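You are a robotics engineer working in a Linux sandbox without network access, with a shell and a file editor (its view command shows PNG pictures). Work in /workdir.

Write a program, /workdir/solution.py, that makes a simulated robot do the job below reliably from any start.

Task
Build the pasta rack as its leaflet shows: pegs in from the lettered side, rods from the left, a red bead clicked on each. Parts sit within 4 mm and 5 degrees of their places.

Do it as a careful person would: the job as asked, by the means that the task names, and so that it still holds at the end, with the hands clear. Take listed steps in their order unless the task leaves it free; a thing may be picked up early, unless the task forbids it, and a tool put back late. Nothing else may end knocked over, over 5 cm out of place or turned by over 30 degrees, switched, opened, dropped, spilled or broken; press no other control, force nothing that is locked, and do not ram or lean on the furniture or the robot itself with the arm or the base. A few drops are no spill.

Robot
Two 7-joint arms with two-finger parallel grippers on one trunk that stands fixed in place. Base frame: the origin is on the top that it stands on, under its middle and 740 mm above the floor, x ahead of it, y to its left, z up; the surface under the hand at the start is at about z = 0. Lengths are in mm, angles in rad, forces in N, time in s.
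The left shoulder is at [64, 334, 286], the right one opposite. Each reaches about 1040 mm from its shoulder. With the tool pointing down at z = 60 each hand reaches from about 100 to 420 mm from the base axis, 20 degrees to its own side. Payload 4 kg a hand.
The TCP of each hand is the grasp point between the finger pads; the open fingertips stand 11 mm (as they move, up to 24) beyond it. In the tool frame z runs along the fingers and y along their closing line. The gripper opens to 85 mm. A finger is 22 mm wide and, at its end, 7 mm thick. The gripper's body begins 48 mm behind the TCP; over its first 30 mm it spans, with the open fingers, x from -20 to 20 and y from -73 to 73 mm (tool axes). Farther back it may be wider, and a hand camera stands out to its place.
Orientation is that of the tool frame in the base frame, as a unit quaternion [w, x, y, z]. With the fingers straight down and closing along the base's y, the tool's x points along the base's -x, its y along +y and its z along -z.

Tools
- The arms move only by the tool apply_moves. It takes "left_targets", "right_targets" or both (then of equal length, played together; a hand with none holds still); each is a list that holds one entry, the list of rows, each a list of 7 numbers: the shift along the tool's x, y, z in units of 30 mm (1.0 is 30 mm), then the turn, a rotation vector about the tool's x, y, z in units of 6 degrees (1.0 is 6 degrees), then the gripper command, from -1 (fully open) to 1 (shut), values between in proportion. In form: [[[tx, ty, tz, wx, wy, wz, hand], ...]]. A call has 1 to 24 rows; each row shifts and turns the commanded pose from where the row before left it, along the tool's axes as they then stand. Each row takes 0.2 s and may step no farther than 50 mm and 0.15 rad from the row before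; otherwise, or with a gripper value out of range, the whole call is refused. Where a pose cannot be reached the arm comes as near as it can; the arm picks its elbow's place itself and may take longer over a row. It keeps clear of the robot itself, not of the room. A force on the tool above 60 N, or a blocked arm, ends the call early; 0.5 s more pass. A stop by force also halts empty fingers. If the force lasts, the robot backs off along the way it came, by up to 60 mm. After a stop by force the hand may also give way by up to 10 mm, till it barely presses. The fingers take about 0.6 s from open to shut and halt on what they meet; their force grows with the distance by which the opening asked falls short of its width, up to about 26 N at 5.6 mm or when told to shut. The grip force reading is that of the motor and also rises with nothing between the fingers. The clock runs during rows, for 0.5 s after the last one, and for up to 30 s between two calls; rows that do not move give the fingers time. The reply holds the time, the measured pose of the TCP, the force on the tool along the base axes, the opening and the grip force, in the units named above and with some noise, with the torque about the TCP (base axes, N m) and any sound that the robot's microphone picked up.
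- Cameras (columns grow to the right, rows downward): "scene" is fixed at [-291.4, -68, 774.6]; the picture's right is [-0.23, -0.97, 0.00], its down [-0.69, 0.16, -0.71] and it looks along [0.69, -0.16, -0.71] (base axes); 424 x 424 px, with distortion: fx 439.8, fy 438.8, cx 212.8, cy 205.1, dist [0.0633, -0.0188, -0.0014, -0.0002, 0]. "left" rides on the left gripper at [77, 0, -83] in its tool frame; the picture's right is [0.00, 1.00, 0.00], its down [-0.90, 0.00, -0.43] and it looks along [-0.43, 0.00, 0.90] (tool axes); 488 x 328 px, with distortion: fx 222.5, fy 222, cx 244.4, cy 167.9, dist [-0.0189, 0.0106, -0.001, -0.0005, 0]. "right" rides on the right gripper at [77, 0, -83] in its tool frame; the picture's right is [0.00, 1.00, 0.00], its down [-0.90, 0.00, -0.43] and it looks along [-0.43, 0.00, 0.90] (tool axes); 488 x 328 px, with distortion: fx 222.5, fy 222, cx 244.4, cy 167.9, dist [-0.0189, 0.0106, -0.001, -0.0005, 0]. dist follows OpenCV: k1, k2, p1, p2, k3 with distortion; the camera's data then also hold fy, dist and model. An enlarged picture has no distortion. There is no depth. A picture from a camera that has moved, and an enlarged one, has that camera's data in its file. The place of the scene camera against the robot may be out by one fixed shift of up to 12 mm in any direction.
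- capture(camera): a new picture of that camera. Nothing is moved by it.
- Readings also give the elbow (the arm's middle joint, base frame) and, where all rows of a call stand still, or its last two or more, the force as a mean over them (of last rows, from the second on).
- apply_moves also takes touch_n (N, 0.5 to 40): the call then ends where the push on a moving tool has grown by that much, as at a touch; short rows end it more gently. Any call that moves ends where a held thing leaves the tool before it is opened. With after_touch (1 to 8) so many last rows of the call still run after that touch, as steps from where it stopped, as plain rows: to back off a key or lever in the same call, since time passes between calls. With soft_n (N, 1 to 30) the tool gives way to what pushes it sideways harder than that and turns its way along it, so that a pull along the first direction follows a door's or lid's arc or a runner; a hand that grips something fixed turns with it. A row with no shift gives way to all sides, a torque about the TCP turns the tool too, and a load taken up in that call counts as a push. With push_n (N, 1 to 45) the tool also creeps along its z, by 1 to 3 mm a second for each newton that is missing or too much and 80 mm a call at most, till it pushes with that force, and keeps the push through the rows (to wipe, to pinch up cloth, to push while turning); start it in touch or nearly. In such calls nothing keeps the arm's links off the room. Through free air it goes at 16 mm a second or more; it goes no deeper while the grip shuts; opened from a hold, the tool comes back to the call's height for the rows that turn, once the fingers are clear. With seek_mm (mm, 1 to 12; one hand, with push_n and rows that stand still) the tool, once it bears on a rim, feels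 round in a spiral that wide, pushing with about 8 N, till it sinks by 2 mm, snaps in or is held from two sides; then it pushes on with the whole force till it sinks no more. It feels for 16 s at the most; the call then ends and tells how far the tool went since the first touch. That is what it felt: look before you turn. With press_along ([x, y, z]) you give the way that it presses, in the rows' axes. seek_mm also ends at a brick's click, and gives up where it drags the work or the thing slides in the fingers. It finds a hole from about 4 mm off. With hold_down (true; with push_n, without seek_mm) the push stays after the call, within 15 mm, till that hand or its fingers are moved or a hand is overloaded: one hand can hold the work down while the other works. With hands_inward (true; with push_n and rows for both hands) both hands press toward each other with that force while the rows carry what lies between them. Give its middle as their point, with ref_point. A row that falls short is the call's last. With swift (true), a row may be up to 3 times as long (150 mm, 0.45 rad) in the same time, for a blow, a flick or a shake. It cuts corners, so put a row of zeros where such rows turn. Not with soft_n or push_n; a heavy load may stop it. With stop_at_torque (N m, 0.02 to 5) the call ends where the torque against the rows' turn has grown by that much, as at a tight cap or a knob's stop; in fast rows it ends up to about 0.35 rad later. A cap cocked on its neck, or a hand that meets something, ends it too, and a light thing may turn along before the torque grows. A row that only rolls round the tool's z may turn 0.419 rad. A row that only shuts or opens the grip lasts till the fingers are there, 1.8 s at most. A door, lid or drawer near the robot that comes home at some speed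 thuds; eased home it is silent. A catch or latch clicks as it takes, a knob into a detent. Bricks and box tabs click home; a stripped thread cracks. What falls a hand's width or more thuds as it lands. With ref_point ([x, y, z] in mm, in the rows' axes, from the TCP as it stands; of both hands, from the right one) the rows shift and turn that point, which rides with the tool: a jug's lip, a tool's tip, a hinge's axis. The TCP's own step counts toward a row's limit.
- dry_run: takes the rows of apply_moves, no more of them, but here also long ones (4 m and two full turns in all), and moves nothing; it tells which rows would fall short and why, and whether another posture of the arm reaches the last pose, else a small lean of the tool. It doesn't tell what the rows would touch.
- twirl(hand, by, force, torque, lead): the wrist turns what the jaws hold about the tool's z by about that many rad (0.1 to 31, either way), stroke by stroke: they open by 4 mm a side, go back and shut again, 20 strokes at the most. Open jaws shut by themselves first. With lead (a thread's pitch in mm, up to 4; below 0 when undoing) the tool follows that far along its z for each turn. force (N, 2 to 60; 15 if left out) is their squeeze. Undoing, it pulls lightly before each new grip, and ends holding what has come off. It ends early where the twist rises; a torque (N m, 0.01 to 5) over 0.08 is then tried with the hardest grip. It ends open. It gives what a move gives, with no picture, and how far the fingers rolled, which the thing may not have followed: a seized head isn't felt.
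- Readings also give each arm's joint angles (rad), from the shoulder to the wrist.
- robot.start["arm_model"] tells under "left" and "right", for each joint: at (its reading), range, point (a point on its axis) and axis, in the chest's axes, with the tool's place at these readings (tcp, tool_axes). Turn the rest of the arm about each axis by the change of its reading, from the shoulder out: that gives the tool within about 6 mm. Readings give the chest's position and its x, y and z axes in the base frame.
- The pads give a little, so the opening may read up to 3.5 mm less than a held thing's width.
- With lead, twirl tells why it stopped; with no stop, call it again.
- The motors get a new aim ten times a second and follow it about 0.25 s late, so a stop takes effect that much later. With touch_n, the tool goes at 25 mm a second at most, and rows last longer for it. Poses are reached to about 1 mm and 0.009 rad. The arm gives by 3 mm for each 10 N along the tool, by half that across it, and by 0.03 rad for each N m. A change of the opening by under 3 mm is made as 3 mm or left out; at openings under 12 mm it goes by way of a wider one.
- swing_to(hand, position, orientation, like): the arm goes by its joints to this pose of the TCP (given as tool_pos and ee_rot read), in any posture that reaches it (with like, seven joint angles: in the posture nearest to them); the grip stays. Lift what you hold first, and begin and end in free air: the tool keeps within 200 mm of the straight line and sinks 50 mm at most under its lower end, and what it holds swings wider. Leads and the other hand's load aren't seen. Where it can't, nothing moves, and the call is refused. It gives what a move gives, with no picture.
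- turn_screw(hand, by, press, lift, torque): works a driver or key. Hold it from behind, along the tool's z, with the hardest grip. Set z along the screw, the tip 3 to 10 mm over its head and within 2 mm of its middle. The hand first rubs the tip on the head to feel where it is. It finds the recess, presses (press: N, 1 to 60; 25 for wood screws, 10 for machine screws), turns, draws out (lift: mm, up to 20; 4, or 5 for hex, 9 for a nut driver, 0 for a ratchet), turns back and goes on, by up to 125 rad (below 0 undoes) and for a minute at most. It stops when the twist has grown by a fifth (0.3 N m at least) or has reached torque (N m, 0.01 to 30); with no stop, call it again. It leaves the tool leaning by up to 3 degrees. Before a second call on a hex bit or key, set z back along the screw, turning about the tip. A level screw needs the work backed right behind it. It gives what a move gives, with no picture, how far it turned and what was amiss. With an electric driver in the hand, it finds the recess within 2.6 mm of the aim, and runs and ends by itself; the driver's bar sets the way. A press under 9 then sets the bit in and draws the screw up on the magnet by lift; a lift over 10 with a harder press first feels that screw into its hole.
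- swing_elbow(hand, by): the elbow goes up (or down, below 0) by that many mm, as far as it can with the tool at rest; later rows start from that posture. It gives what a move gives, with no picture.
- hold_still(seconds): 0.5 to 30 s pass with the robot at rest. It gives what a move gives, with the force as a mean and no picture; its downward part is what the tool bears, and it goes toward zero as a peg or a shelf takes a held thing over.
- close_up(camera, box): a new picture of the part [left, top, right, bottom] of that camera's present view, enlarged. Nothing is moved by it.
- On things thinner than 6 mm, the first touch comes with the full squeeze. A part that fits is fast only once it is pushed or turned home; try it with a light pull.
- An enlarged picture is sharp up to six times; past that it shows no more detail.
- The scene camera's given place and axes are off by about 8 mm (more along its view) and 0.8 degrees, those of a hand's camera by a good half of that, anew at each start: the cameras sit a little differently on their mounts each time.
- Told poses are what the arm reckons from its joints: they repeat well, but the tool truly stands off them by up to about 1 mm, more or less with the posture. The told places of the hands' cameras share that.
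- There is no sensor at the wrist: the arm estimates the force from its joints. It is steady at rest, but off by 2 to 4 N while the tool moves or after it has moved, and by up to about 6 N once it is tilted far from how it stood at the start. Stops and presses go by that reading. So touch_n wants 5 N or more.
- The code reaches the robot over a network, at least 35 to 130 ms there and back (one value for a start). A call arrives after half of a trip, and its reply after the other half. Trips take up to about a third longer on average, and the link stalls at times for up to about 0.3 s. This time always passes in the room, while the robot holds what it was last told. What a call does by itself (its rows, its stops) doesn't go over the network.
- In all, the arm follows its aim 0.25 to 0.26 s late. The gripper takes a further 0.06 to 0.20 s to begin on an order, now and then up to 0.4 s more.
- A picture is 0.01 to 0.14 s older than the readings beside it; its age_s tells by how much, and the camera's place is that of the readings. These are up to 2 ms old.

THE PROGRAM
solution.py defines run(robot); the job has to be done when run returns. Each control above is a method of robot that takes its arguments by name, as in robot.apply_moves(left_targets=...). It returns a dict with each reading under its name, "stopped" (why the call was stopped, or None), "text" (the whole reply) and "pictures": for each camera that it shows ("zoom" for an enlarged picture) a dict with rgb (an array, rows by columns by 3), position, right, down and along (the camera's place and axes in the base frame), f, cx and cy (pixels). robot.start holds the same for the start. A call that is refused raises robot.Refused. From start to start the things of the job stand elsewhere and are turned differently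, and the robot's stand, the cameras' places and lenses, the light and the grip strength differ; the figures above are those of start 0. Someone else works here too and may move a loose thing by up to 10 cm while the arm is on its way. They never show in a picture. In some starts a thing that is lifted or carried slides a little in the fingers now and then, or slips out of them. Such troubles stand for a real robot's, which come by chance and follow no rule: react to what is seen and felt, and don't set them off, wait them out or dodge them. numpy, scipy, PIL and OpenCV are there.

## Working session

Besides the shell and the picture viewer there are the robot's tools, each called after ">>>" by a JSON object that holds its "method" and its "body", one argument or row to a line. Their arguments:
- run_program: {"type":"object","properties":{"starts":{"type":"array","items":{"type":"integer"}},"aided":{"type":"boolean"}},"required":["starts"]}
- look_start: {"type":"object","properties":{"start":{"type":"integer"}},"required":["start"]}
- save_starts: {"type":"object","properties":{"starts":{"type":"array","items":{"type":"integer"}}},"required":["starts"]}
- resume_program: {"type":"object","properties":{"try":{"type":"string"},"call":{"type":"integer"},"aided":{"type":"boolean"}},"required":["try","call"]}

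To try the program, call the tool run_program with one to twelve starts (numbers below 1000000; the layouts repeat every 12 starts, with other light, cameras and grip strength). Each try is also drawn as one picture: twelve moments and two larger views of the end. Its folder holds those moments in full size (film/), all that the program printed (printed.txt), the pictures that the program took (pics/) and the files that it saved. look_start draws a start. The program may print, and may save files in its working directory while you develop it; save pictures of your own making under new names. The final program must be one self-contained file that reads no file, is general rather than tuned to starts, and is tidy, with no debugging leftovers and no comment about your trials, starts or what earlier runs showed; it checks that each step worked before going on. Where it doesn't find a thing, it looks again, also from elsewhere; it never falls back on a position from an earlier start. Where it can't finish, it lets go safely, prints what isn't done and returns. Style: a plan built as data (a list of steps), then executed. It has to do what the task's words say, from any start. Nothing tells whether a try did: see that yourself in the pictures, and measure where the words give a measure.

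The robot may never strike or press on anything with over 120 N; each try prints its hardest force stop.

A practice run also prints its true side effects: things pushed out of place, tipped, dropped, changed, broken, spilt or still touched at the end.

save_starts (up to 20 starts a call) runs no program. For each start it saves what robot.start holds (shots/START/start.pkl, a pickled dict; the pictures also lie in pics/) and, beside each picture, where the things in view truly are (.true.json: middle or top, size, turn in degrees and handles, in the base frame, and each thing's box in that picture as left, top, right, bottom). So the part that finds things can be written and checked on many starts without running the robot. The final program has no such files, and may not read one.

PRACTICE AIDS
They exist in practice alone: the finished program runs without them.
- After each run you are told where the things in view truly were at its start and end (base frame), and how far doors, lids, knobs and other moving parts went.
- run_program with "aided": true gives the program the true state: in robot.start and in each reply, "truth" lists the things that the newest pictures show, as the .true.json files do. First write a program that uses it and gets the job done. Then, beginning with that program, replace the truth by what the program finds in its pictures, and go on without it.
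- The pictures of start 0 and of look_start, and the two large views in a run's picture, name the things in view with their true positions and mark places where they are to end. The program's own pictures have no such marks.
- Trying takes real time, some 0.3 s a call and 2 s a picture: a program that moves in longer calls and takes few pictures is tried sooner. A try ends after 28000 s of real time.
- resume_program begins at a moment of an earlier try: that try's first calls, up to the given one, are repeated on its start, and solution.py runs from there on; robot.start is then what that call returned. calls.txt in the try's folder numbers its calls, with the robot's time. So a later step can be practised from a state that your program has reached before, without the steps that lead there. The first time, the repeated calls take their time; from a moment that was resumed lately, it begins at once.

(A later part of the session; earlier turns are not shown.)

```bash
cd /workdir; cat src/i_survey.py | sed -n 1,241p
```

```text
# ------------------------------------------------------------------ surveying the table

STOCK = ({"leaflet": 1}, {"foot": 1}, {"rod": 5}, {"rest": 1}, {"bar": 2, "post": 2}, {"bead": 5}, {"peg": 2})
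SURE, LIKELY, BACK = 1.25, 0.85, 480.0


def slab(height):
    """Stands for whatever may be on the table, as long as that isn't known."""
    return Thing("slab", pose(), Shape().bulk((1190, 0, height / 2), (2000, 4000, height)))


def unlike(views):
    """A rating of camera poses that is the worse the more they are turned like those of the views."""
    return lambda axes, along: sum(5 * np.exp((axes * view.camera[:3, :3]).sum((1, 2)) - 3) for view in views) + 0 * along[:, 0]


class Surveyor:
    """Looks round, finds the things on the table and learns how the cameras sit."""

    def __init__(self, rig):
        self.rig, self.sights, self.foot_places = rig, [], []

    @property
    def known(self):
        return [thing for thing in self.rig.things if thing.kind in SHAPES]

    def missing(self, kinds):
        counts = {kind: count - sum(thing.kind == kind for thing in self.rig.things) for kind, count in kinds.items()}
        return {kind: count for kind, count in counts.items() if count > 0}

    def bound(self, views, doubt):
        """Takes all sides of the table but the robot's own for walls, which can't be where the arms are."""
        rig, sides = self.rig, table_sides(views)
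        balls = np.vstack([rig.body(hand) for hand in HANDS] + [arm.column for arm in rig.arms.values()])
        rig.edges = sides
        rig.walls = [(normal, max(offset - doubt, (balls[:, :3] @ normal + balls[:, 3]).max() + 14)) for normal, offset in sides[1:]]
        rig.walls.append((-X, BACK))

    def peer(self, points, distances, hands=HANDS, **options):
        """A view of the points from the free hand that is best placed for it, or None."""
        rig = self.rig
        for hand in sorted(hands, key=lambda hand: np.linalg.norm(points.mean(0) - rig.arms[hand].shoulder - 200 * X)):
            try:
                if hand not in rig.busy and rig.watch(hand, points, distances, **options):
                    return rig.look(hand, points if len(points) > 1 else None, 40)
            except Trouble as trouble:
                note("peer %s" % trouble, rig, hand)
        return None

    def look_round(self, views, wanted=True, rough=()):
        """Adds views from above till the wanted plots on the table have each shown in two of them."""
        rig, tried, tall = self.rig, np.zeros(PLOTS.shape[:2], bool), screening(self.known)
        near = np.min([np.linalg.norm(PLOTS - arm.shoulder[:2], axis=-1) for arm in rig.arms.values()], 0)
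        wanted = wanted & (near > 70) & (near < 900) & (np.linalg.norm(PLOTS + (20, 0), axis=-1) > 85)
        for thing in self.known:
            wanted &= ~section(thing, 10, PLOTS)
        cover = sum(np.minimum(regard(view, 10, tall)[1], 0.5) for view in views)
        for _ in range(16):
            table = np.all([PLOTS @ normal[:2] < offset - 20 for normal, offset in rig.edges], 0)
            lack = np.clip(0.85 - cover, 0, 1) * (wanted & table & ~tried)
            lack = cv2.GaussianBlur(lack * (1 + 0.2 * rig.random.random(lack.shape)), (0, 0), 7) * (lack > 0)
            if lack.max() < 0.1:
                break
            spot = PLOTS[np.unravel_index(lack.argmax(), lack.shape)]
            tried |= np.linalg.norm(PLOTS - spot, axis=-1) < 110
            view = self.peer(np.array([(*spot, 10)]), (470, 560), slopes=(89, 75, 62), dislike=lambda axes, along: 6 + 6 * along[:, 2])
            if view:
                views.append(view)
                cover = cover + np.minimum(regard(view, 10, tall)[1], 0.5)
                if rough:
                    self.bound(views + rough, 30)

    def pick_out(self, kinds, views):
        """The things of these kinds, so many of each, that fit the views best and lie clear of each other; with their marks."""
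        found = [entry for kind, count in kinds.items() for entry in candidates(kind, count, views, self.known, self.rig.edges)]
        chosen = {}
        for mark, thing, score, result in sorted(found, key=lambda entry: -entry[0]):
            wanted = sum(t.kind == thing.kind for t in chosen) < kinds[thing.kind]
            if wanted and mark > LIKELY and all(overlap(thing, t) < 6 for t in [*chosen, *self.known]):
                note("cand", thing, mark, score, (result, mark > SURE))
                chosen[thing] = mark
        return chosen

    def look_over(self, thing, views, dislike=lambda axes, along: 0, **options):
        """Adds a close view of a thing, from another side than in the close views so far."""
        earlier = unlike([view for view in views if view.subject is not None and np.linalg.norm(view.subject - thing.middle) < 30
                          and view.hand in options.get("hands", HANDS)])
        view = self.peer(carry(thing.T, corners(thing.shape)), (280, 350, 440), **options,
                         dislike=lambda axes, along: earlier(axes, along) + dislike(axes, along))
        if view:
            view.subject = thing.middle
            views.append(view)
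        return view

    def orient(self, thing, views):
        """Settles which way round a thing lies, by its holes or letters, and notes whether the views leave any doubt.

        A hole can be faint, so a blank end is proof only where the other end stands on the table.
        """
        poses, boxes = (thing.T, thing.T @ TELLS[thing.kind].flip), boxes_of(t for t in self.known if t is not thing)
        patches = [(carry(T, centre), T[:3, :3] @ unit(np.cross(a, b))) for T in poses for centre, a, b in TELLS[thing.kind].patches]
        level = 0.2 if thing.kind == "bead" and not can_roll(thing.kind, thing.T) else 0.07

        def dislike(axes, along):
            return np.min([6 + 6 * along @ normal + 6 * behind_boxes(centre, thing.middle - 300 * along, boxes, 3) for centre, normal in patches], 0)

        for looks_left in (3, 2, 1, 0):
            marks = [[mark for view in views for mark in darkness(view, thing, T, self.known)] for T in poses]
            note("orient " + thing.kind, [np.round(m, 2) for m in marks])
            lead = np.subtract(*(np.median(found) - level if found else 0 for found in marks))
            if abs(lead) > 0.12 or not looks_left:
                break
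            view = self.look_over(thing, views, dislike, slopes=(35, 50, 70, 89))
            if view:
                loose = Loose(thing.T, ON_TABLE, pose(thing.middle))
                if fit(sights_of(thing, loose, [view], self.known), [loose]).good:
                    poses = loose.T, loose.T @ TELLS[thing.kind].flip
        thing.T, thing.sure = poses[int(lead < 0)], abs(lead) > 0.12

    def study(self, thing):
        """Settles from close by how a thing lies; from afar, a standing and a lying bead look alike."""
        views, pivot = [], pose(thing.middle)
        if thing.kind == "bead" and all(self.look_over(thing, views, slopes=(50, 65, 80)) for _ in range(2)):
            poses = [on_table(*thing.middle[:2], yaw) @ centred("bead", lie.T) for lie in LIES["bead"] for yaw in range(0, lie.period, 30)]
            loose, result = best_fit(lambda loose: sights_of(thing, loose, views, self.known),
                                     [(0, Loose(T, (8, 8, 0, 0, 0, 20), pivot)) for T in poses], 1)
            note("study", "bead", sights_of(thing, loose, views, self.known)[0], loose, result); note("study2", "bead", sights_of(thing, loose, views, self.known)[1], loose, result)
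            thing.T = loose.T if result.good else thing.T
        self.orient(thing, views)

    def take_stock(self, views, groups=STOCK):
        """Adds what is missing to the known things, as far as the views and some closer ones show it; tells whether that was all."""
        for kinds in groups:
            for looks_left in (2, 1, 0):
                found = self.pick_out(self.missing(kinds), views)
                sure = [thing for thing, mark in found.items() if mark > (SURE if looks_left else SURE - 0.15)]
                self.rig.things += sure
                for thing in sure:
                    if thing.kind in TELLS:
                        self.orient(thing, views)
                if not looks_left or not [thing for thing in found if thing not in sure and self.look_over(thing, views, slopes=(60, 75, 89))]:
                    break
        return not any(self.missing(kinds) for kinds in groups)

    def views_of(self, thing):
        """Views of a thing, one after another: from where the hands are, and then from elsewhere."""
        rig, points, views = self.rig, carry(thing.T, corners(thing.shape)), []
        for hand in sorted(HANDS, key=lambda hand: np.linalg.norm(rig.eye(hand) - thing.middle)):
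            shows = rig.would_see(hand, carry(inv(rig.tool(hand)), points), rig.opening(hand), rig.load[hand])
            if shows.mean() > 0.45 and np.linalg.norm(rig.eye(hand) - thing.middle) < 480:
                yield rig.look(hand, points, 25)
        while len(views) < 3 and self.look_over(thing, views, slopes=(35, 50, 65, 80)):
            yield views[-1]

    def recount(self, place, loose):
        """Looks afresh, round a place and then ever wider, for what is missing and what of the loose things has moved."""
        views, before = [], list(self.rig.things)
        for radius in (170, 450, 3000):
            self.look_round(views, np.linalg.norm(PLOTS - place[:2], axis=-1) < radius)
            for thing in [thing for thing in loose if thing in self.rig.things]:
                at = Loose(thing.T, ON_TABLE, pose(thing.middle))
                sights = [sight for sight in sights_of(thing, at, best_views(views, thing, 3), self.known) if len(sight.outline()[0]) > 40]
                result = sights and fit(sights, [at])
                if sights and result.count >= 20 and not result.good:
                    note("gone " + thing.kind, (thing.middle, result))
                    self.rig.things.remove(thing)
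            if self.take_stock(views):
                break
        for thing in self.rig.things:
            thing.sure &= thing in before or thing.kind != "bead"

    def find_rack(self, foot, parts):
        """Looks afresh for the foot, which has been moved with the parts on it."""
        views = []
        self.look_round(views, np.linalg.norm(PLOTS - foot.middle[:2], axis=-1) < 260)
        found = candidates("foot", 1, views, [thing for thing in self.known if thing not in parts], self.rig.edges)
        mark, seen, *_ = max(found, key=lambda entry: entry[0], default=(0, None))
        if mark < LIKELY:
            raise Trouble("the foot is not to be found")
        note("cand", seen, mark, _[0], (_[1], True))
        change = min((seen.T, seen.T @ turn(Z, 180)), key=lambda T: apart(T, foot.T)[1]) @ inv(foot.T)
        for part in parts:
            part.T = change @ part.T

    def lock_on(self, foot, loose, view):
        """The foot's sight in a view, paired with its edges wherever near they show, however the camera sits; or None."""
        if len(sights_of(foot, loose, [view], self.known)[0].outline()[0]) < 100:
            return None
        pivot = pose(foot.middle, view.camera[:3, :3])
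        own, result = best_fit(lambda own: sights_of(foot, own, [view], self.known),
                               [(0, Loose(foot.T, (15, 15, 15, 1, 1, 1), pivot, (x, y, 0, 0, 0, 0))) for x, y in RING], 0.8)
        sight, = sights_of(foot, own, [view], self.known)
        sight.match(1.5)
        sight.place = lambda: view.of(loose.T)
        return sight if result.good else None

    def calibrate(self, foot, views, more):
        """Fits the cameras' mounts and the foot's place together, to the views and so many close ones from each hand."""
        rig, loose = self.rig, Loose(foot.T, (15, 15, 0.3, 0.1, 0.1, 4))
        self.foot_places.append(loose)
        looses, fresh = [*self.foot_places, *rig.mounts.values()], list(views)
        for hand in sorted(HANDS, key=lambda hand: np.linalg.norm(rig.arms[hand].shoulder - foot.middle)):
            for _ in range(more):
                fresh.append(self.look_over(foot, views, hands=(hand,)))
                self.sights += filter(None, (self.lock_on(foot, loose, view) for view in fresh if view))
                for reach in (40, 15, 5) * bool(self.sights):
                    adjust(self.sights, looses, reach)
                foot.T, fresh = loose.T, []
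        if not all(sum(sight.view.hand == hand for sight in self.sights) > 1 for hand in HANDS):
            raise Trouble("the foot does not show well enough in both hands' cameras")
        for reach in (8, 4, 2):
            result = adjust(self.sights, looses + [sight.view.slack for sight in self.sights], reach)
        foot.T = loose.T
        note("calibrated", foot, self.sights, rig.mounts, result)

    def survey(self):
        """The first look at the table, with all that is on it still unknown."""
        rig, self.sights, self.foot_places = self.rig, [], []
        first = [rig.view(picture, camera) for camera, picture in rig.robot.start["pictures"].items()]
        views, scene = [view for view in first if view.hand], [view for view in first if not view.hand]
        self.bound(first, 30)
        rig.play({hand: rig.rows(hand, [moved(rig.aim[hand], max(350 - rig.aim[hand][2, 3], 0) * Z)], 30, 4) for hand in HANDS})
        rig.things = [slab(275)]
        self.look_round(views, rough=scene)
        self.bound(views + scene, 5)
        for kinds in STOCK[:2]:
            rig.things += self.pick_out(kinds, views)
        if self.missing({**STOCK[0], **STOCK[1]}):
            raise Trouble("the foot or the leaflet is not to be seen")
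        _, leaflet, foot = rig.things
        rig.things = [slab(70), leaflet, foot]
        self.calibrate(foot, views, 4)
        self.orient(foot, views)
        rig.things.remove(leaflet)
        rig.things += self.pick_out(STOCK[0], views) or [leaflet]
        if not self.take_stock(views):
            self.look_round(views)
            self.take_stock(views)
        rig.things = self.known
```

```bash
cd /workdir; cat dev/lib.py; cat dev/b.sh dev/build.sh dev/lg.sh; cat dev/top.py; cat dev/y2.py; cat dev/notes.py
```

```text
import glob,pickle,sys,time,json
for _f in sorted(glob.glob('/workdir/src/*.py')): exec(compile(open(_f).read(),_f,'exec'))
np.set_printoptions(precision=2, suppress=True, linewidth=170)
def draw(sights,sc=2,gamma=1):
    v=sights[0].view
    im=cv2.resize((255*(v.rgb/255.)**gamma).astype(np.uint8),None,fx=sc,fy=sc,interpolation=cv2.INTER_CUBIC)
    for s in sights:
        p,_,_=s.outline()
        for u in v.pixels(carry(s.place(),p)): cv2.circle(im,tuple(int(a) for a in ((u+.5)*sc-.5)*16),16,(0,255,0),-1,cv2.LINE_AA,4)
        if hasattr(s,'target'):
            for u,e in zip(s.target,s.errors()):
                if abs(e)>1: cv2.circle(im,tuple(int(a) for a in ((u+.5)*sc-.5)*16),16,(255,0,255),-1,cv2.LINE_AA,4)
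    return im
def mont(ims,cols,out='/tmp/m.png'):
    h=max(i.shape[0] for i in ims);w=max(i.shape[1] for i in ims)
    m=np.zeros((h*(-(-len(ims)//cols)),w*cols,3),np.uint8)
    for k,i in enumerate(ims): m[k//cols*h:k//cols*h+i.shape[0],k%cols*w:k%cols*w+i.shape[1]]=i if i.ndim==3 else i[...,None]
    cv2.imwrite(out,m[...,::-1])
def dimfit(sights,looses,make,dims,names,reaches=(2,1,1,.7,.7),sig=3):
    """joint fit of poses and dimensions (dev only)"""
    dims=np.array(dims,float)
    for reach in reaches:
        for s in sights: s.shape=make(dims)[s.key]
        fit(sights,looses,(reach,))
        for s in sights: s.match(reach)
        free=[(l,k) for l in looses for k in range(6) if l.leeway[k]>0]
        err=lambda: np.concatenate([s.errors() for s in sights]); e=err(); J=[]
        for l,k in free:
            l.d[k]+=.01;J.append((err()-e)/.01);l.d[k]-=.01
        for k in range(len(dims)):
            d=dims.copy();d[k]+=.002;new=make(d);col=[]
            for s in sights:
                eye=inv(s.place())[:3,3]
                P=np.vstack([new[s.key].marks[:,:3],new[s.key].outline(eye)[0]])
                if not len(s.points): continue
                from scipy.spatial import cKDTree
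                idx=cKDTree(P).query(s.points)[1]; old=s.points; e0=s.errors(); ok=np.linalg.norm(P[idx]-old,axis=1)<.01
                s.points=P[idx]; col.append((s.errors()-e0)/.002*ok); s.points=old
            J.append(np.concatenate(col))
        J=np.array(J).T; lee=np.r_[[l.leeway[k] for l,k in free],[sig]*len(dims)]; now=np.r_[[l.d[k] for l,k in free],np.zeros(len(dims))]
        sc=np.concatenate([np.full(len(s.points),s.scale) for s in sights]);tr=np.concatenate([s.trust for s in sights]); st=np.zeros(len(lee))
        for sh in (1,.6,.4,.3,.25):
            w=tr/(1.5+.6*sc)**2/(1+((e+J@st)/np.maximum(sh*reach*sc,.6))**2)**2
            H=J.T@(J*w[:,None])+np.diag(lee**-2); st=-np.linalg.solve(H,J.T@(w*e)+now/lee**2)
        for (l,k),c in zip(free,st): l.d[k]+=c
        dims+=st[len(free):]
    for s in sights: s.shape=make(dims)[s.key]
    print('support',fit(sights,looses,(.7,)))
    for n,d,s in zip(names,dims,np.sqrt(np.diag(np.linalg.inv(H)))[len(free):]): print('  %s %.2f +- %.2f'%(n,d,s))
    return dims
def vload(d):
    v=View.__new__(View); v.__dict__.update(d); v.mount=Loose(d['mount'],[0]*6); v.slack=Loose(np.eye(4),(0.3,0.3,0.3,.06,.06,.06)); return v
def picload(path):
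    p=json.load(open(path+'.json')); p['rgb']=cv2.imread(path+'.png')[...,::-1].copy(); return p
class Shot:
    Refused=Exception
    def __init__(s,n): s.start=pickle.load(open('/workdir/shots/%d/start.pkl'%n,'rb'))
exec(open('/workdir/dev/notes.py').read())
class Stub:
    Refused=Exception; n=0
    def __init__(s,start): s.start=start
def load_views(path):
    start,dumps,reading=pickle.load(open(path,'rb')); rig=Rig(Stub(start)); rig.reading=reading; views=[]
    for d in dumps:
        v=vload(d); v.mount=rig.mounts[v.hand]; views.append(v)
    return rig,views
def chartpic(views,things,z=16):
    sh,w=layer(views,z); im=np.dstack([sh[...,1]*255,sh[...,0]*255,(w>0)*120]).astype(np.uint8); im=cv2.resize(im,None,fx=2,fy=2)
    for t in things:
        for c,h in t.shape.boxes:
            p=carry(t.T,c+h*np.array(list(itertools.product((-1,1),repeat=3))))[:,:2]
            cv2.polylines(im,[cv2.convexHull((((p-CORNER)/CELL+.5)*2)[:,::-1].astype(np.int32))],True,(0,200,0),1)
    return im[::-1,::-1]
def load_world(d,views=True):
    w=pickle.load(open(d+'/world.pkl','rb')); rig,vs=load_views(d+'/views.pkl')
    for h,m in w['mounts'].items(): rig.mounts[h].d[:]=m
    rig.things=[Thing(k,T) for k,T in w['things']]; rig.walls,rig.edges=w['walls'],w['edges']
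    return rig,vs
def load_ck(run,n):
    d='/workdir/runs/'+run
    st=pickle.load(open('%s/ck/%04d.pkl'%(d,n),'rb')); b=Builder(Stub(pickle.load(open(d+'/start.pkl','rb')))); rig=b.rig
    rig.things=[Thing(k,T) for k,T in st['things']]; b.rack.update({n:rig.things[i] for n,i in st['rack'].items()}); b.done=[PLAN[i] for i in st['done']]
    b.place=st['place']
    for k in 'walls edges aim bias asked reading random'.split(): setattr(rig,k,st[k])
    for h,(m,doubt) in st['mounts'].items(): rig.mounts[h].d[:]=m; rig.mounts[h].doubt[:]=doubt
    return b
class Fake:
    """kinematic stand-in for swings"""
    class Refused(Exception): pass
    def __init__(s,rig): s.rig=rig; s.start=rig.robot.start; s.n=0; s.travel=0; rig.robot=s; RIG[0]=None
    def set(s,hand,q):
        r=dict(s.rig.reading,stopped=None,text=''); T=s.rig.arms[hand].tool(np.array(q)[None])[0]; x,y,z,w=Rotation.from_matrix(T[:3,:3]).as_quat()
        s.travel+=np.abs(np.array(q)-s.rig.joints(hand)).max(); r[hand+'_joint angles']=list(q); r[hand+'_tool_pos']=T[:3,3]; r[hand+'_ee_rot']=[w,x,y,z]; s.n+=1; return r
    def swing_to(s,hand,position,orientation,like): return s.set(hand,like)
    def hold_still(s,seconds): return dict(s.rig.reading,stopped=None,text='')
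#!/bin/bash
# b.sh [run-folder call]: the development build, resumed from a checkpoint if one is given
cd /workdir; dev/build.sh dev/proto.py dev/notes.py dev/y2.py
if [ -n "$1" ]; then echo "RESUME=('/workdir/runs/$1',$2)" >> solution.py; fi
#!/bin/bash
# build.sh [extra files]: joins the sources into solution.py
cd /workdir; cat src/*.py "$@" > solution.py; python3 -m py_compile solution.py
#!/bin/bash
# lg.sh run [from-call] [to-call]
awk -v a=${2:-0} -v b=${3:-99999} '{ if (match($0,/^#[0-9]+/)) n=substr($0,2,RLENGTH-1)+0; if (n>=a && n<=b) print }' /workdir/runs/$1/log.txt | grep -v " site \|^  [+-]\|^    \|calibrated\|orient\|=====" | sed 's/array//g; s/np.float64//g; s/stopped in row \([0-9]*\) ([a-z ]*): the force on the tool changed by as much as was asked[^|]*/TOUCH\1 /; s/  */ /g; s/| None | \[\]//' | cut -c1-${W:-170}
def top(b,extra=(),out='/tmp/m.png',sc=0.8):
    rig=b.rig; W,H=int(1700*sc),int(1000*sc); im=np.full((H,W,3),255,np.uint8)
    px=lambda p: np.column_stack([(850-np.atleast_2d(p)[:,1])*sc,(850-np.atleast_2d(p)[:,0])*sc]).astype(np.int32)
    for t in list(rig.things)+list(extra):
        col=(0,120,0) if t in b.rack.values() else (200,0,0) if t in extra else (0,0,200) if t.kind=='bead' else (60,60,60)
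        for c,h in t.shape.boxes:
            p=carry(t.T,c+h*np.array(list(itertools.product((-1,1),repeat=3))))
            cv2.polylines(im,[cv2.convexHull(px(p))],True,col,1)
    for ball in [*TRUNK[:6],*(a.column[0] for a in rig.arms.values())]: cv2.circle(im,tuple(int(v) for v in px(ball[:3])[0]),int(ball[3]*sc),(255,0,255),1)
    for n,o in rig.walls+rig.edges:
        if abs(n[2])<.5:
            d=np.cross(Z,n); cv2.line(im,*[tuple(int(v) for v in px(n*o+d*s)[0]) for s in (-2000,2000)],(0,160,255),1)
    if out: cv2.imwrite(out,im)
    return im


RESUME=None
def checkpoint(b):
    rig=b.rig; th=rig.things
    st=dict(things=[(t.kind,t.T) for t in th],rack={n:th.index(t) for n,t in b.rack.items() if t in th},done=[[i for i,s in enumerate(PLAN) if s is p][0] for p in b.done],
        place=b.place,walls=rig.walls,edges=rig.edges,mounts={h:(m.d,m.doubt) for h,m in rig.mounts.items()},aim=rig.aim,bias=rig.bias,asked=rig.asked,
        reading={k:v for k,v in rig.reading.items() if k!='pictures'},n=rig.robot.n,random=rig.random)
    if not os.path.exists('ck'): os.mkdir('ck')
    pickle.dump(st,open('ck/%04d.pkl'%rig.robot.n,'wb'))
def restore(robot,d,n):
    st=pickle.load(open('%s/ck/%04d.pkl'%(d,n),'rb')); robot.start=pickle.load(open(d+'/start.pkl','rb')); robot.n=st['n']
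    b=Builder(robot); rig=b.rig
    rig.things=[Thing(k,T) for k,T in st['things']]; b.rack.update({n:rig.things[i] for n,i in st['rack'].items()}); b.done=[PLAN[i] for i in st['done']]
    b.place=st['place']
    for k in 'walls edges aim bias asked reading random'.split(): setattr(rig,k,st[k])
    for h,(m,doubt) in st['mounts'].items(): rig.mounts[h].d[:]=m; rig.mounts[h].doubt[:]=doubt
    return b
import os,traceback
_note=note
def note(tag,*a):
    if tag.startswith('STEP') and BUILDER[0]:
        checkpoint(BUILDER[0]); log('======== cpu %.0f'%time.process_time())
    _note(tag,*a)
BUILDER=[None]
def run(robot):
    robot=Counted(robot); LOG[0]=open('log.txt','w')
    b=restore(robot,*RESUME) if RESUME else Builder(robot)
    pickle.dump(robot.start,open('start.pkl','wb'))
    RIG[0]=b.rig; BUILDER[0]=b
    try:
        b.build(); b.finish()
    except Exception:
        log(traceback.format_exc()); print(traceback.format_exc()[-900:])
    print('t=%.0f calls %d cpu %.0f'%(b.rig.reading['clock'],robot.n,time.process_time()))


RIG=[None]; LOG=[None]
def log(*a):
    if LOG[0]: print(*a,file=LOG[0],flush=True)
    else: print(*a)
def say(rig,tag,hand):
    r=rig.reading
    txt=[l for l in r['text'].splitlines() if not l.startswith(('left_','right_','chest','clock','stopped')) and 'joints allow' not in l]
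    log('#%d %s t=%.1f pos'%(rig.robot.n,tag,r['clock']),rig.tool(hand)[:3,3],'F',rig.force(hand),'open',rig.opening(hand),r[hand+'_grasp_force'],'|',r['stopped'],'|',txt)
def note(tag,a,b=None,c=None,r=None):
    rig=RIG[0]
    if b is None: log('#%d'%(rig.robot.n if rig else 0),tag,a)
    elif tag=='cand': log('  %s %s mid'%('+' if r[1] else '-',a.kind),a.middle.round(1),'yaw %.1f mark %.2f score %.2f sup %.2f %.2f'%(heading(a.T[:3,0] if a.T[2,2]>.9 else a.T[:3,2]),b,c,*r[0][:2]))
    elif tag=='calibrated':
        log('calibrated',untwist(a.T),'sup %.2f %.2f'%r[:2],' '.join('%s%d'%(s.view.hand[0],100*np.mean((np.abs(s.errors())<1.2)*(s.trust>.3))) for s in b))
        for h,m in c.items(): log('   ',h,m.d,m.doubt)
    elif isinstance(b,(Sight,list)):
        if rig: overlay(rig,b if isinstance(b,list) else [b],tag+'_'+a)
        log('#%d %s %s sup %.2f %.2f n %d'%(rig.robot.n if rig else 0,tag,a,*r),c.d,'WIDE'*int(c.leeway.max()>9))
    elif c is not None: log('#%d'%a.robot.n,tag,b,a.joints(b),'->',c,a.tool(b)[:3,3],a.arms[b].tool(c[None])[0,:3,3])
    else: say(a,tag,b)
```

```bash
cd /workdir; sed -n 95,248p src/c_fit.py
```

```text
    ray = np.where(np.abs(ray) < 1e-9, 1e-9, ray)
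    a, b = (centre - half - eye) / ray, (centre + half - eye) / ray
    enter, leave = np.minimum(a, b).max(-1), np.maximum(a, b).min(-1)
    return (enter < leave) & (enter < 1) & (leave > 0)


def behind_boxes(eye, points, boxes, margin=0.0):
    """Whether the sight line from the eye to each point passes through one of the placed boxes."""
    hidden = np.zeros(len(points), bool)
    for frame, half, *_ in boxes:
        hidden |= behind_box(carry(frame, eye), carry(frame, points), 0, half + margin)
    return hidden


def behind_balls(eye, points, balls):
    """Whether the sight line from the eye to each point passes through one of the balls."""
    centres, length = balls[:, :3] - eye, np.linalg.norm(points - eye, axis=1, keepdims=True)
    along = (points - eye) / length @ centres.T
    return (((centres ** 2).sum(1) - along ** 2 < balls[:, 3] ** 2) & (along > 0) & (along < length)).any(1)


class Sight:
    """A shape in a view; place() gives its pose in that camera's frame."""

    def __init__(self, view, shape, place, screens=()):
        self.view, self.shape, self.place, self.screens = view, shape, place, screens

    def outline(self):
        """The points of the shape's edges that should show, with their tangents and edge numbers."""
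        T = self.place()
        points, tangents, edge = self.shape.outline(inv(T)[:3, 3])
        seen = carry(T, points)
        keep = self.view.inside(self.view.pixels(seen), 4) & ~self.view.hides(seen)
        for shape, place, margin in self.screens:
            back = inv(place())
            for centre, half in shape.boxes:
                keep &= ~behind_box(back[:3, 3], carry(back, seen), centre, half + margin)
        return points[keep], tangents[keep], edge[keep]

    def profiles(self, reach):
        """Edge strength across each outline point, out to reach mm on both sides.

        A cylinder's sides are referred to its axis, as its apparent width says little about its distance.
        """
        rim, tangents, edge = self.outline()
        points = np.where(((edge < 0) & (tangents[:, 2] > 0.999))[:, None], rim * Z, rim)
        T, view = self.place(), self.view
        uv, anchor = view.pixels(carry(T, rim)), view.pixels(carry(T, points))
        along = view.pixels(carry(T, points + tangents * 0.1)) - anchor
        along /= np.linalg.norm(along, axis=1, keepdims=True) + 1e-9
        normal = along[:, ::-1] * (1, -1)
        scale = view.f[0] / np.median(carry(T, points)[:, 2]) if len(points) else 1.0
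        span = max(reach * scale, 2.5)
        step = max(0.5, round(span / 7.5) / 4)
        offsets = np.arange(-np.ceil(span / step), np.ceil(span / step) + 1) * step
        if step not in view.blurred:
            view.blurred[step] = cv2.GaussianBlur(view.rgb.astype(np.float32), (0, 0), max(0.8, step))
        image = view.blurred[step]
        line = uv[:, None] + offsets[:, None] * normal[:, None]
        gap = max(0.75, step) * normal[:, None]
        sides = [sum(sample(image, line + side * gap + k * along[:, None]) for k in (-2, 0, 2)) / 3
                 for side in (-1, 1)]
        change = (sides[1] - sides[0]) / (np.maximum(sides[0], sides[1]).mean(-1, keepdims=True) + 25)
        grey = change.mean(-1)
        strength = np.sqrt(grey ** 2 + 4 * ((change - grey[..., None]) ** 2).mean(-1))
        steep = np.linalg.norm(sides[1] - sides[0], axis=-1)
        strength[~view.inside(line)] = 0
        return points, edge, anchor, normal, offsets, strength, steep, scale

    def match(self, reach):
        """Pairs each outline point with the likeliest edge in the picture."""
        points, edge, uv, normal, offsets, strength, steep, self.scale = self.profiles(reach)
        peak = np.zeros_like(strength)
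        peak[:, 1:-1] = (steep[:, 1:-1] >= steep[:, :-2]) & (steep[:, 1:-1] > steep[:, 2:])
        worth = np.sqrt(np.minimum(strength, 0.25))
        shared = np.zeros_like(worth)
        for number in np.unique(edge):
            rows = edge == number
            shared[rows] = cv2.blur(worth[rows], (3, 9))
        score = peak * (strength > 0.02) * worth * shared * np.exp(-0.8 * (offsets / offsets[-1]) ** 2)
        best = np.clip(score.argmax(1), 1, len(offsets) - 2)
        rows = np.arange(len(points))
        found = score[rows, best] > 0
        a, b, c = (steep[rows, best + k] for k in (-1, 0, 1))
        fine = np.clip(0.5 * (a - c) / np.minimum(a - 2 * b + c, -1e-6), -0.5, 0.5)
        offset = offsets[best] + fine * (offsets[1] - offsets[0])
        self.points, self.normal, self.target = points, normal, uv + offset[:, None] * normal
        self.trust = np.minimum(strength[rows, best] / 0.1, 1.0) * found

    def errors(self):
        return ((self.view.pixels(carry(self.place(), self.points)) - self.target) * self.normal).sum(1)


class Fit(namedtuple("Fit", "support weakest count")):
    @property
    def good(self):
        return self.support > 0.55 and self.weakest > 0.17 and self.count >= 12


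def adjust(sights, looses, reach):
    """Adjusts the loose poses till the outlines' points lie on the edges that they were paired with, within about reach.

    Tells what share of the edges was met: in all, and among those that bear on the worst freedom.
    """
    free = [(loose, k) for loose in looses for k in range(6) if loose.leeway[k] > 0]
    leeway, now = np.array([(loose.leeway[k], loose.d[k]) for loose, k in free]).T
    scale = np.concatenate([np.full(len(s.points), s.scale) for s in sights])
    trust = np.concatenate([s.trust for s in sights])
    noise = 1.5 + 0.6 * scale
    errors = np.concatenate([s.errors() for s in sights])
    slopes = np.zeros((len(errors), len(free)))
    for column, (loose, k) in enumerate(free):
        loose.d[k] += 0.01
        slopes[:, column] = (np.concatenate([s.errors() for s in sights]) - errors) / 0.01
        loose.d[k] -= 0.01
    slopes[np.abs(slopes) > 1e3] = 0
    step = np.zeros(len(free))
    for share, pull in ((1.0, 0.1), (0.6, 0.1), (0.4, 0.1), (0.3, 0.1), (0.25, 0.1), (0.25, 1.0)):
        width = np.maximum(share * reach * scale, 0.6 + 0.1 * scale)
        weight = trust / noise ** 2 / (1 + ((errors + slopes @ step) / width) ** 2) ** 2
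        hessian = slopes.T @ (slopes * weight[:, None]) + np.diag(pull / leeway ** 2)
        step = -np.linalg.solve(hessian, slopes.T @ (weight * errors) + pull * now / leeway ** 2)
    for (loose, k), change, doubt in zip(free, step, np.sqrt(np.diag(np.linalg.inv(hessian)))):
        loose.d[k] += change
        loose.doubt[k] = doubt
    met = np.minimum(2 * trust, 1) / (1 + ((errors + slopes @ step) / (0.8 + 0.6 * scale)) ** 4)
    slopes, blind = slopes / noise[:, None], np.eye(len(free)) / 1.5 ** 2
    shares = np.linalg.eigvals(np.linalg.solve(slopes.T @ slopes + blind, slopes.T @ (slopes * met[:, None]) + blind))
    return Fit(met.sum() / max(len(met), 1), shares.real.min(), len(met))


def fit(sights, looses, reaches=(6, 4, 2.5, 1.5, 1, 0.7)):
    """Pairs outlines with edges and adjusts the loose poses, in turn and ever more narrowly."""
    for reach in reaches:
        for sight in sights:
            sight.match(reach)
        result = adjust(sights, looses, reach)
    return result


def best_fit(sights, guesses, enough=0.9):
    """Fits from one guess after another, till one is good enough, and gives the best.

    A guess is a handicap and a loose pose; sights(loose) gives the sights that depend on it.
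    """
    best = -np.inf, None, None
    for handicap, loose in guesses:
        result = fit(sights(loose), [loose])
        score = (result.support + result.weakest) / 2 - handicap - 0.01 * loose.strain
        if score > best[0]:
            best = score, loose, result
        if score > enough:
            break
    return best[1:]
```

```bash
cd /workdir; grep -n "seated rod\|STEP\|TROUBLE" runs/042_start51/log.txt | cut -c1-200 | sed 's/array//g' | sed -n 1,90p
```

```text
2:#0 STEP look at the table survey 0.0
39:#73 STEP foot stand 169.2
59:#116 STEP left post sink 267.6
72:#142 STEP right post sink 307.2
85:#164 STEP left peg thread 339.2
108:#208 STEP right peg thread 394.3
131:#243 STEP left cross bar sink 437.3
145:#268 STEP right cross bar sink 472.4
160:#301 STEP rod 1 thread 516.0
186:#342 seated rod 1 (True, ([-11.59,   1.86,  -0.13,   0.11,   4.26,   0.  ]), ([-11.7 ,   0.02,  -0.18,  -0.14,   4.28,  -0.01]))
188:#342 STEP rod 1 feed 571.3
214:#377 seated rod 1 (True, ([-0.79,  2.42,  1.02,  0.21,  0.28, -0.03]), ([-0.86,  1.23,  0.96, -0.2 ,  0.26, -0.03]))
216:#377 STEP rod 2 thread 611.4
242:#414 seated rod 2 (True, ([-10.09,  -3.25,  -0.13,   0.11,   1.87,  -0.09]), ([-10.33,  -3.36,  -0.31,   0.02,   1.89,  -0.1 ]))
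244:#414 STEP rod 2 feed 655.9
260:#440 seated rod 2 (True, ([-1.72,  1.84, -1.11,  0.22,  0.19, -0.02]), ([-1.93,  1.96, -1.29,  0.08,  0.53, -0.02]))
262:#440 STEP rod 3 thread 688.7
288:#472 seated rod 3 (True, ([-8.56,  1.02, -0.97,  0.25,  3.07,  0.  ]), ([-9.25, -0.17, -1.42, -0.04,  3.27, -0.01]))
290:#472 STEP rod 3 feed 727.2
318:#512 seated rod 3 (True, ([-1.37, -0.34, -1.38, -0.07,  0.05,  0.  ]), ([-1.54, -0.78, -1.86, -0.25,  0.07,  0.  ]))
320:#512 STEP rod 4 thread 769.6
346:#544 seated rod 4 (True, ([-10.17,  -0.1 ,  -0.24,  -0.01,   3.5 ,  -0.  ]), ([-10.52,  -0.8 ,  -0.91,  -0.16,   3.56,  -0.  ]))
348:#544 STEP rod 4 feed 805.7
374:#582 seated rod 4 (True, ([-0.17,  1.07, -0.01,  0.1 , -0.01,  0.  ]), ([-0.36,  0.76, -0.69, -0.04,  0.  ,  0.  ]))
376:#582 STEP rod 5 thread 844.9
406:#623 seated rod 5 (True, ([-7.25, -0.33, -2.  , -0.11,  2.72,  0.  ]), ([-7.11,  0.11, -0.51, -0.08,  2.69,  0.  ]))
408:#623 STEP rod 5 feed 896.3
423:#649 seated rod 5 (True, ([-5.74, -4.16, -3.5 , -1.08, -0.3 , -0.15]), ([-5.67, -3.76, -2.05, -0.46, -0.32, -0.15]))
425:#649 STEP bead 1 click 928.0
434:#671 TROUBLE the left cross bar is not where it was
440:#688 seated rod 5 (True, ([-0.01,  0.44, -5.39, -0.28, -0.25,  0.  ]), ([ 0.05,  0.87, -3.89,  0.34, -0.28, -0.  ]))
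442:#691 seated rod 4 (True, ([ 3.93, 10.71, -2.13, -0.4 , -0.4 , -0.1 ]), ([ 3.89, 11.1 , -1.07,  0.23, -0.42, -0.1 ]))
444:#694 seated rod 3 (True, ([ 0.33, -0.3 , -2.13, -0.38, -0.2 , -0.03]), ([ 0.18,  0.09, -1.75,  0.26, -0.23, -0.03]))
446:#695 seated rod 2 (True, ([-0.99, -0.2 , -1.46, -0.39,  0.17,  0.03]), ([-1.24,  0.18, -1.64,  0.25,  0.14,  0.03]))
448:#701 seated rod 1 (True, ([-1.47, -7.68,  0.3 , -0.85, -0.26, -0.06]), ([-1.82, -7.32, -0.52, -0.2 , -0.28, -0.07]))
454:#705 STEP bead 1 click 1007.5
462:#726 TROUBLE the fingers did not get hold of the bead
467:#743 seated rod 5 (True, ([-0.29,  0.61, -3.89, -0.03, -0.31,  0.  ]), ([-0.22,  1.02, -2.39,  0.59, -0.34, -0.  ]))
469:#744 seated rod 4 (True, ([-0.02,  0.27, -1.98, -0.09, -0.52,  0.  ]), ([-0.06,  0.66, -1.04,  0.54, -0.55, -0.  ]))
471:#745 seated rod 3 (True, ([-0.12, -0.05, -0.72, -0.03, -0.43,  0.  ]), ([-0.26,  0.32, -0.34,  0.61, -0.46, -0.  ]))
473:#746 seated rod 2 (True, ([-0.06, -0.12,  0.07, -0.1 , -0.45,  0.  ]), ([-0.31,  0.24, -0.1 ,  0.54, -0.47, -0.  ]))
475:#747 seated rod 1 (True, ([-3.36, -1.91,  4.78, -1.86, -2.2 , -1.84]), ([-3.72, -1.61,  4.03, -1.2 , -2.21, -1.85]))
481:#749 STEP bead 1 click 1067.4
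493:#788 TROUBLE the left cross bar is not where it was
499:#807 seated rod 5 (True, ([-0.11, -0.13, -4.52, -0.36, -0.01,  0.  ]), ([-0.05,  0.29, -3.02,  0.26, -0.04, -0.  ]))
501:#808 seated rod 4 (True, ([ 3.93, -1.96, -1.37, -0.45,  0.28,  0.07]), ([ 3.89, -1.58, -0.45,  0.17,  0.26,  0.07]))
503:#811 seated rod 3 (True, ([ 0.02, -1.16, -0.98, -0.36, -0.05, -0.  ]), ([-0.13, -0.78, -0.61,  0.28, -0.07, -0.  ]))
505:#812 seated rod 2 (True, ([-0.26, -1.2 , -0.11, -0.43, -0.01,  0.  ]), ([-0.51, -0.84, -0.29,  0.22, -0.03, -0.  ]))
507:#815 seated rod 1 (True, ([-0.07, -0.66,  0.42, -0.25, -0.43,  0.  ]), ([-0.43, -0.31, -0.32,  0.4 , -0.45, -0.  ]))
513:#819 STEP bead 1 click 1168.7
593:#920 TROUBLE bead 1 has shifted in the fingers
601:#948 seated rod 5 (None, ([ 0.11,  2.54,  4.79, -0.24,  0.16,  0.  ]), ([ 0.06,  0.39, -0.5 ,  0.62, -0.02, -0.  ]))
603:#951 seated rod 5 (True, ([-1.05,  1.96,  1.45, -0.32, -0.75,  0.  ]), ([-1.08, -0.13, -3.85,  0.54, -0.93, -0.01]))
605:#952 seated rod 4 (True, ([ 0.09,  1.81, -0.6 , -0.76, -1.05, -0.37]), ([-0.09, -0.38, -2.6 ,  0.08, -1.07, -0.37]))
607:#955 seated rod 3 (True, ([-2.63,  1.18, -0.6 , -0.65, -0.95, -0.28]), ([-2.94, -1.14,  0.69,  0.17, -0.8 , -0.29]))
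609:#956 seated rod 2 (True, ([-1.87,  1.54, -1.84, -0.89, -0.49, -0.19]), ([-2.34, -0.88,  2.76, -0.09, -0.18, -0.19]))
611:#959 seated rod 1 (False, ([ 1.26,  0.4 ,  4.06, -1.14, -0.79, -0.  ]), ([ 0.69, -2.23, 11.93, -0.35, -0.3 ,  0.  ]))
613:#963 seated rod 1 (False, ([0., 0., 2., 0., 0., 0.]), ([-0.58, -2.6 ,  9.87,  0.79,  0.48,  0.  ]))
615:#969 seated rod 1 (False, ([0., 0., 2., 0., 0., 0.]), ([-0.58, -2.6 ,  9.87,  0.79,  0.48,  0.  ]))
620:#977 TROUBLE not in its seat: rod 1
628:#1074 seated rod 5 (True, ([ 0.28,  2.49,  0.74, -0.18,  0.53,  0.04]), ([ 0.25,  0.41, -4.56,  0.35,  0.35,  0.04]))
630:#1075 seated rod 4 (True, ([ 0.14,  1.67, -0.89, -0.09,  0.41,  0.02]), ([-0.03, -0.52, -2.9 ,  0.41,  0.39,  0.02]))
632:#1078 seated rod 3 (True, ([-0.1 ,  2.56, -1.62, -0.52,  0.16,  0.04]), ([-0.42,  0.25, -0.32, -0.03,  0.3 ,  0.04]))
634:#1079 seated rod 2 (True, ([ 9.8 ,  0.02, -5.43, -0.2 ,  0.39,  0.04]), ([ 9.31, -2.39, -0.91,  0.25,  0.7 ,  0.04]))
640:#1083 STEP rod 1 thread 1639.7
641:#1083 TROUBLE no rod is to be found
647:#1150 seated rod 5 (True, ([ 1.04,  1.77, -0.04, -0.16,  0.61, -0.  ]), ([ 1.01, -0.3 , -5.35,  0.36,  0.43,  0.  ]))
649:#1151 seated rod 4 (True, ([ 0.83,  0.85, -1.67, -0.09,  0.41, -0.  ]), ([ 0.65, -1.33, -3.69,  0.42,  0.39,  0.  ]))
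651:#1154 seated rod 3 (True, ([ 0.22,  2.49, -1.74, -0.58,  0.12, -0.  ]), ([-0.1 ,  0.18, -0.45, -0.1 ,  0.27,  0.  ]))
653:#1155 seated rod 2 (True, ([ 0.62,  2.36, -4.16, -0.4 ,  0.48, -0.  ]), ([ 0.13, -0.05,  0.43,  0.05,  0.79,  0.  ]))
659:#1159 STEP rod 1 thread 1826.1
660:#1159 TROUBLE no rod is to be found
666:#1191 seated rod 5 (True, ([-1.48,  3.72,  0.12, -0.48,  0.15,  0.03]), ([-1.51,  1.65, -5.18,  0.04, -0.03,  0.03]))
668:#1192 seated rod 4 (True, ([ 1.  ,  2.56, -0.44, -0.51,  0.62,  0.14]), ([ 0.83,  0.37, -2.44, -0.  ,  0.6 ,  0.15]))
670:#1193 seated rod 3 (True, ([ 1.1 ,  2.1 , -1.19, -0.32,  0.8 ,  0.  ]), ([ 0.78, -0.22,  0.1 ,  0.16,  0.94,  0.  ]))
672:#1196 seated rod 2 (True, ([-2.33,  3.23, -5.15, -0.51, -0.12, -0.03]), ([-2.81,  0.82, -0.55, -0.05,  0.19, -0.03]))
678:#1200 STEP rod 1 thread 1917.3
679:#1200 TROUBLE no rod can be brought to its seat
682:#1204 seated rod 5 (True, ([-2.05,  3.66,  1.14, -0.47,  0.06,  0.01]), ([-2.08,  1.58, -4.16,  0.06, -0.12,  0.01]))
684:#1205 seated rod 4 (True, ([-3.59,  3.46, -0.93, -0.56,  0.27,  0.07]), ([-3.76,  1.27, -2.93, -0.06,  0.25,  0.07]))
686:#1206 seated rod 3 (True, ([ 0.93,  2.32, -1.32, -0.39,  0.6 , -0.  ]), ([ 0.61,  0.01, -0.03,  0.1 ,  0.74,  0.  ]))
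688:#1207 seated rod 2 (True, ([ 1.08,  1.94, -3.89, -0.29,  0.43, -0.  ]), ([ 0.6 , -0.48,  0.69,  0.17,  0.74,  0.  ]))
694:#1211 STEP rod 1 thread 1944.2
695:#1211 TROUBLE no rod can be brought to its seat
698:#1215 seated rod 5 (True, ([-0.31,  3.42,  0.67, -0.38,  0.06,  0.01]), ([-0.34,  1.34, -4.63,  0.14, -0.13,  0.01]))
700:#1216 seated rod 4 (True, ([-2.56,  3.18, -1.29, -0.5 ,  0.26,  0.06]), ([-2.73,  0.99, -3.29, -0.  ,  0.24,  0.06]))
702:#1217 seated rod 3 (True, ([ 0.87,  2.21, -1.74, -0.35,  0.5 ,  0.  ]), ([ 0.55, -0.1 , -0.45,  0.13,  0.64,  0.  ]))
704:#1218 seated rod 2 (True, ([ 1.04,  1.87, -4.23, -0.26,  0.35,  0.  ]), ([ 0.56, -0.54,  0.35,  0.2 ,  0.67,  0.  ]))
710:#1222 STEP rod 1 thread 1970.4
711:#1222 TROUBLE no rod can be brought to its seat
```

```bash
cd /workdir; sed -n 1,94p src/c_fit.py; cat dev/pc.py; cat dev/proto.py | head -40; ls runs/042_start51/pics | head; ls runs/042_start51/pics | wc -l; ls runs/042_start51/ck; ls runs/042_start51 | head -20
```

```text
# ------------------------------------------------------------------ pictures and edge fitting

class Loose:
    """A pose that a fit may adjust, each of its six freedoms by about its leeway.

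    The freedoms are along and about the axes of the pivot, a pose given like T itself.
    """

    def __init__(self, T, leeway, pivot=None, start=(0, 0, 0, 0, 0, 0)):
        self.pivot = T if pivot is None else pivot
        self.rest, self.leeway, self.d = inv(self.pivot) @ T, np.array(leeway, float), np.array(start, float)
        self.doubt = self.leeway.copy()

    @property
    def T(self):
        return self.pivot @ twist(self.d) @ self.rest

    @property
    def strain(self):
        return ((self.d / np.maximum(self.leeway, 1e-6)) ** 2).sum()


class View:
    """One picture, with where its camera stood and what the robot hid in it."""

    def __init__(self, picture, mount, hand=None, lens=None, opening=0.0, balls=NO_BALLS):
        self.rgb = np.asarray(picture["rgb"])
        self.height, self.width = self.rgb.shape[:2]
        axes = np.column_stack([picture["right"], picture["down"], picture["along"]])
        self.told = pose(picture["position"], Rotation.from_matrix(axes).as_matrix())
        self.f = np.array([picture["f"], picture.get("fy", picture["f"])], float)
        self.centre = np.array([picture["cx"], picture["cy"]], float) - 0.5
        self.dist = picture.get("dist")
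        self.mount, self.hand, self.lens, self.opening, self.balls = mount, hand, lens, opening, balls
        self.slack = Loose(np.eye(4), (0.4, 0.4, 0.4, 0.1, 0.1, 0.1))
        self.subject, self.blurred = None, {}

    @property
    def camera(self):
        return self.told @ self.mount.T @ self.slack.T

    @property
    def tool(self):
        """The pose of the tool that bears this camera."""
        return self.told @ inv(self.lens)

    def of(self, T):
        return inv(self.camera) @ T

    def of_held(self, T):
        return inv(self.lens @ self.mount.T) @ T

    def hides(self, seen, margin=1.5):
        """Which points, given in the camera's frame, lie behind a part of the robot."""
        hidden = behind_balls(self.camera[:3, 3], carry(self.camera, seen), self.balls)
        if self.hand:
            camera = self.lens @ self.mount.T
            hidden |= behind_boxes(camera[:3, 3], carry(camera, seen), finger_boxes(self.opening), margin)
        return hidden

    def pixels(self, q):
        """Pixels of points given in the camera's frame; far outside for what is out of sight."""
        depth = np.maximum(q[..., 2:], 1e-3)
        xy = q[..., :2] / depth
        r2 = (xy ** 2).sum(-1, keepdims=True)
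        if self.dist is not None:
            k1, k2, p1, p2 = self.dist[:4]
            x, y = xy[..., :1], xy[..., 1:]
            xy = xy * (1 + k1 * r2 + k2 * r2 ** 2) + np.concatenate(
                [2 * p1 * x * y + p2 * (r2 + 2 * x * x), 2 * p2 * x * y + p1 * (r2 + 2 * y * y)], -1)
        return np.where(r2 < 2.5, xy * self.f + self.centre, -1e4)

    def project(self, points):
        return self.pixels(carry(inv(self.camera), points))

    def inside(self, uv, border=2):
        return ((uv >= border) & (uv <= np.array([self.width, self.height]) - 1 - border)).all(-1)


def sample(image, uv):
    uv = np.asarray(uv, np.float32)
    flat = uv.reshape(-1, 2)
    rows = -(-len(flat) // 1000)
    padded = np.zeros((max(rows, 1) * 1000, 2), np.float32)
    padded[:len(flat)] = flat
    out = cv2.remap(image, padded.reshape(-1, 1000, 2), None, cv2.INTER_LINEAR, borderMode=cv2.BORDER_REPLICATE)
    return out.reshape((-1,) + image.shape[2:])[:len(flat)].reshape(uv.shape[:-1] + image.shape[2:])


def behind_box(eye, points, centre, half):
    """Whether the sight line from the eye to each point passes through an upright box."""
    ray = points - eye
# pc.py run call... : montage of the raw pictures of these calls (by order of picture-taking calls)
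import sys,glob,cv2,re,numpy as np
run=sys.argv[1]; d='/workdir/runs/'+run
calls=[l.split() for l in open(d+'/calls.txt') if re.match(r'\d+ ',l)]
takes=[int(c[0]) for c in calls if c[3] in ('capture','close_up')]
files=sorted((f for f in glob.glob(d+'/pics/*.png') if not f.split('/')[-1].startswith('000_')),key=lambda f:int(f.split('/')[-1].split('_')[0]))
assert len(files)==len(takes),(len(files),len(takes))
ims=[]
for n in sys.argv[2:]:
    a,b=(map(int,n.split('-')) if '-' in n else (int(n),int(n)))
    for c,f in zip(takes,files):
        if a<=c<=b:
            im=cv2.imread(f); im=cv2.resize(im,(560,int(560*im.shape[0]/im.shape[1])),interpolation=cv2.INTER_AREA)
            cv2.putText(im,'%d %s'%(c,f.split('/')[-1][:-4]),(4,16),0,.55,(0,0,255),2); ims.append(im)
cols=min(3,len(ims)) if len(ims)!=4 else 2
h=max(i.shape[0] for i in ims); m=np.zeros((h*(-(-len(ims)//cols)),560*cols,3),np.uint8)
for k,i in enumerate(ims): m[k//cols*h:k//cols*h+i.shape[0],k%cols*560:k%cols*560+560]=i
cv2.imwrite('/tmp/m.png',m)

import pickle,time
np.set_printoptions(precision=2, suppress=True, linewidth=170)
def lying(kind,x,y,yaw):
    # truth convention: z axis of the part lies along (sin yaw, -cos yaw)
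    d=np.array([np.sin(np.radians(yaw)),-np.cos(np.radians(yaw)),0])
    mid,z={'post':(115,9),'peg':((PEG_SHANK-PEG_HEAD)/2,8),'rod':((ROD_SHAFT-ROD_HEAD)/2,18.5)}[kind]
    return Thing(kind,facing(np.array([x,y,z])-d*mid,d,Z))
def start10(rig):
    t=[Thing('foot',on_table(283.5,57.5,-93.8)),lying('post',521,-237,92+90*0),lying('post',460,-289,92),Thing('bar',on_table(393,-183,2)),Thing('bar',on_table(334,-255,-6)),
       lying('peg',249,-380,85),lying('peg',324,-465,108)]+[lying('rod',x,392.4,0) for x in (257,303,349,395,441)]+[Thing('bead',on_table(x,y,0)) for x,y in [(257,-128),(88,-181),(146,-208),(142,-350),(133,-302)]]
    for p in t[1:3]:
        m=p.middle; p.T=moved(turn(Z,-90)@moved(p.T,-m),m)
    t.append(Thing('leaflet',on_table(615,80,0),Shape().bulk((0,0,133),(200,470,266))))
    t.append(Thing('rest',on_table(349,401,0),Shape().bulk((0,80,7),(220,14,14)).bulk((0,-80,7),(220,14,14)).bulk((0,0,4),(20,160,8))))
    rig.things=t; rig.walls=[(X,740),(-Y,720)]; rig.edges=[(-X,55),(Y,750)]
    rig.mounts['left'].pivot=twist(np.array([1.64,0.88,15.63,0.17,-0.35,-0.16]))
    rig.mounts['right'].pivot=twist(np.array([3.98,-0.74,-2.97,-0.36,0.15,-0.23]))
    return t
def watch(rig,hand,target,along,dist,downs=None):
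    ways=[]
    sp=rig.space(hand,load=rig.load[hand],partner=rig.body(other(hand)))
    for d in downs or [X,-X,Y,-Y]:
        if np.linalg.norm(np.cross(unit(d),unit(along)))<.3: continue
        w=rig.way(hand,[rig.viewpoint(hand,np.array(target,float),along,dist,np.array(d,float))],sp)
        if w: ways.append(w)
    if not ways: print('no view',target,along); return False
    rig.travel(min(ways,key=lambda w:w.cost)); rig.call('hold_still',seconds=.5); return True
def vdump(v):
    d=dict(v.__dict__); d['mount']=v.mount.T; d.pop('slack'); d['blurred']={}; return d

def packed(r):
    r=dict(r)
    if r.get('pictures'): r['pictures']={k:dict(p,rgb=cv2.imencode('.png',np.asarray(p['rgb']),[cv2.IMWRITE_PNG_COMPRESSION,1])[1].tobytes()) for k,p in r['pictures'].items()}
    return r
def unpacked(r):
    if isinstance(r,dict) and r.get('pictures'): r['pictures']={k:dict(p,rgb=cv2.imdecode(np.frombuffer(p['rgb'],np.uint8),1)) for k,p in r['pictures'].items()}
    return r
class Counted:
    def __init__(s,robot,n=0):
000_left.json
000_left.png
000_right.json
000_right.png
000_scene.json
000_scene.png
010_left.json
010_left.png
014_right.json
014_right.png
712
0000.pkl
0073.pkl
0116.pkl
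0142.pkl
0164.pkl
0208.pkl
0243.pkl
0268.pkl
0301.pkl
0342.pkl
0377.pkl
0414.pkl
0440.pkl
0472.pkl
0512.pkl
0544.pkl
0582.pkl
0623.pkl
0649.pkl
0705.pkl
0749.pkl
0819.pkl
1083.pkl
1159.pkl
1200.pkl
1211.pkl
1222.pkl
1233.pkl
1244.pkl
1255.pkl
calls.txt
ck
film
film.png
log.txt
ov_080_measure_foot.png
ov_087_held_foot.png
ov_098_measure_foot.png
ov_1073_measure_foot.png
ov_1074_measure_rod.png
ov_1075_measure_rod.png
ov_1078_measure_rod.png
ov_1079_measure_rod.png
ov_1082_measure_peg.png
ov_1083_measure_peg.png
ov_1149_measure_foot.png
ov_1150_measure_rod.png
ov_1151_measure_rod.png
ov_1154_measure_rod.png
ov_1155_measure_rod.png
```

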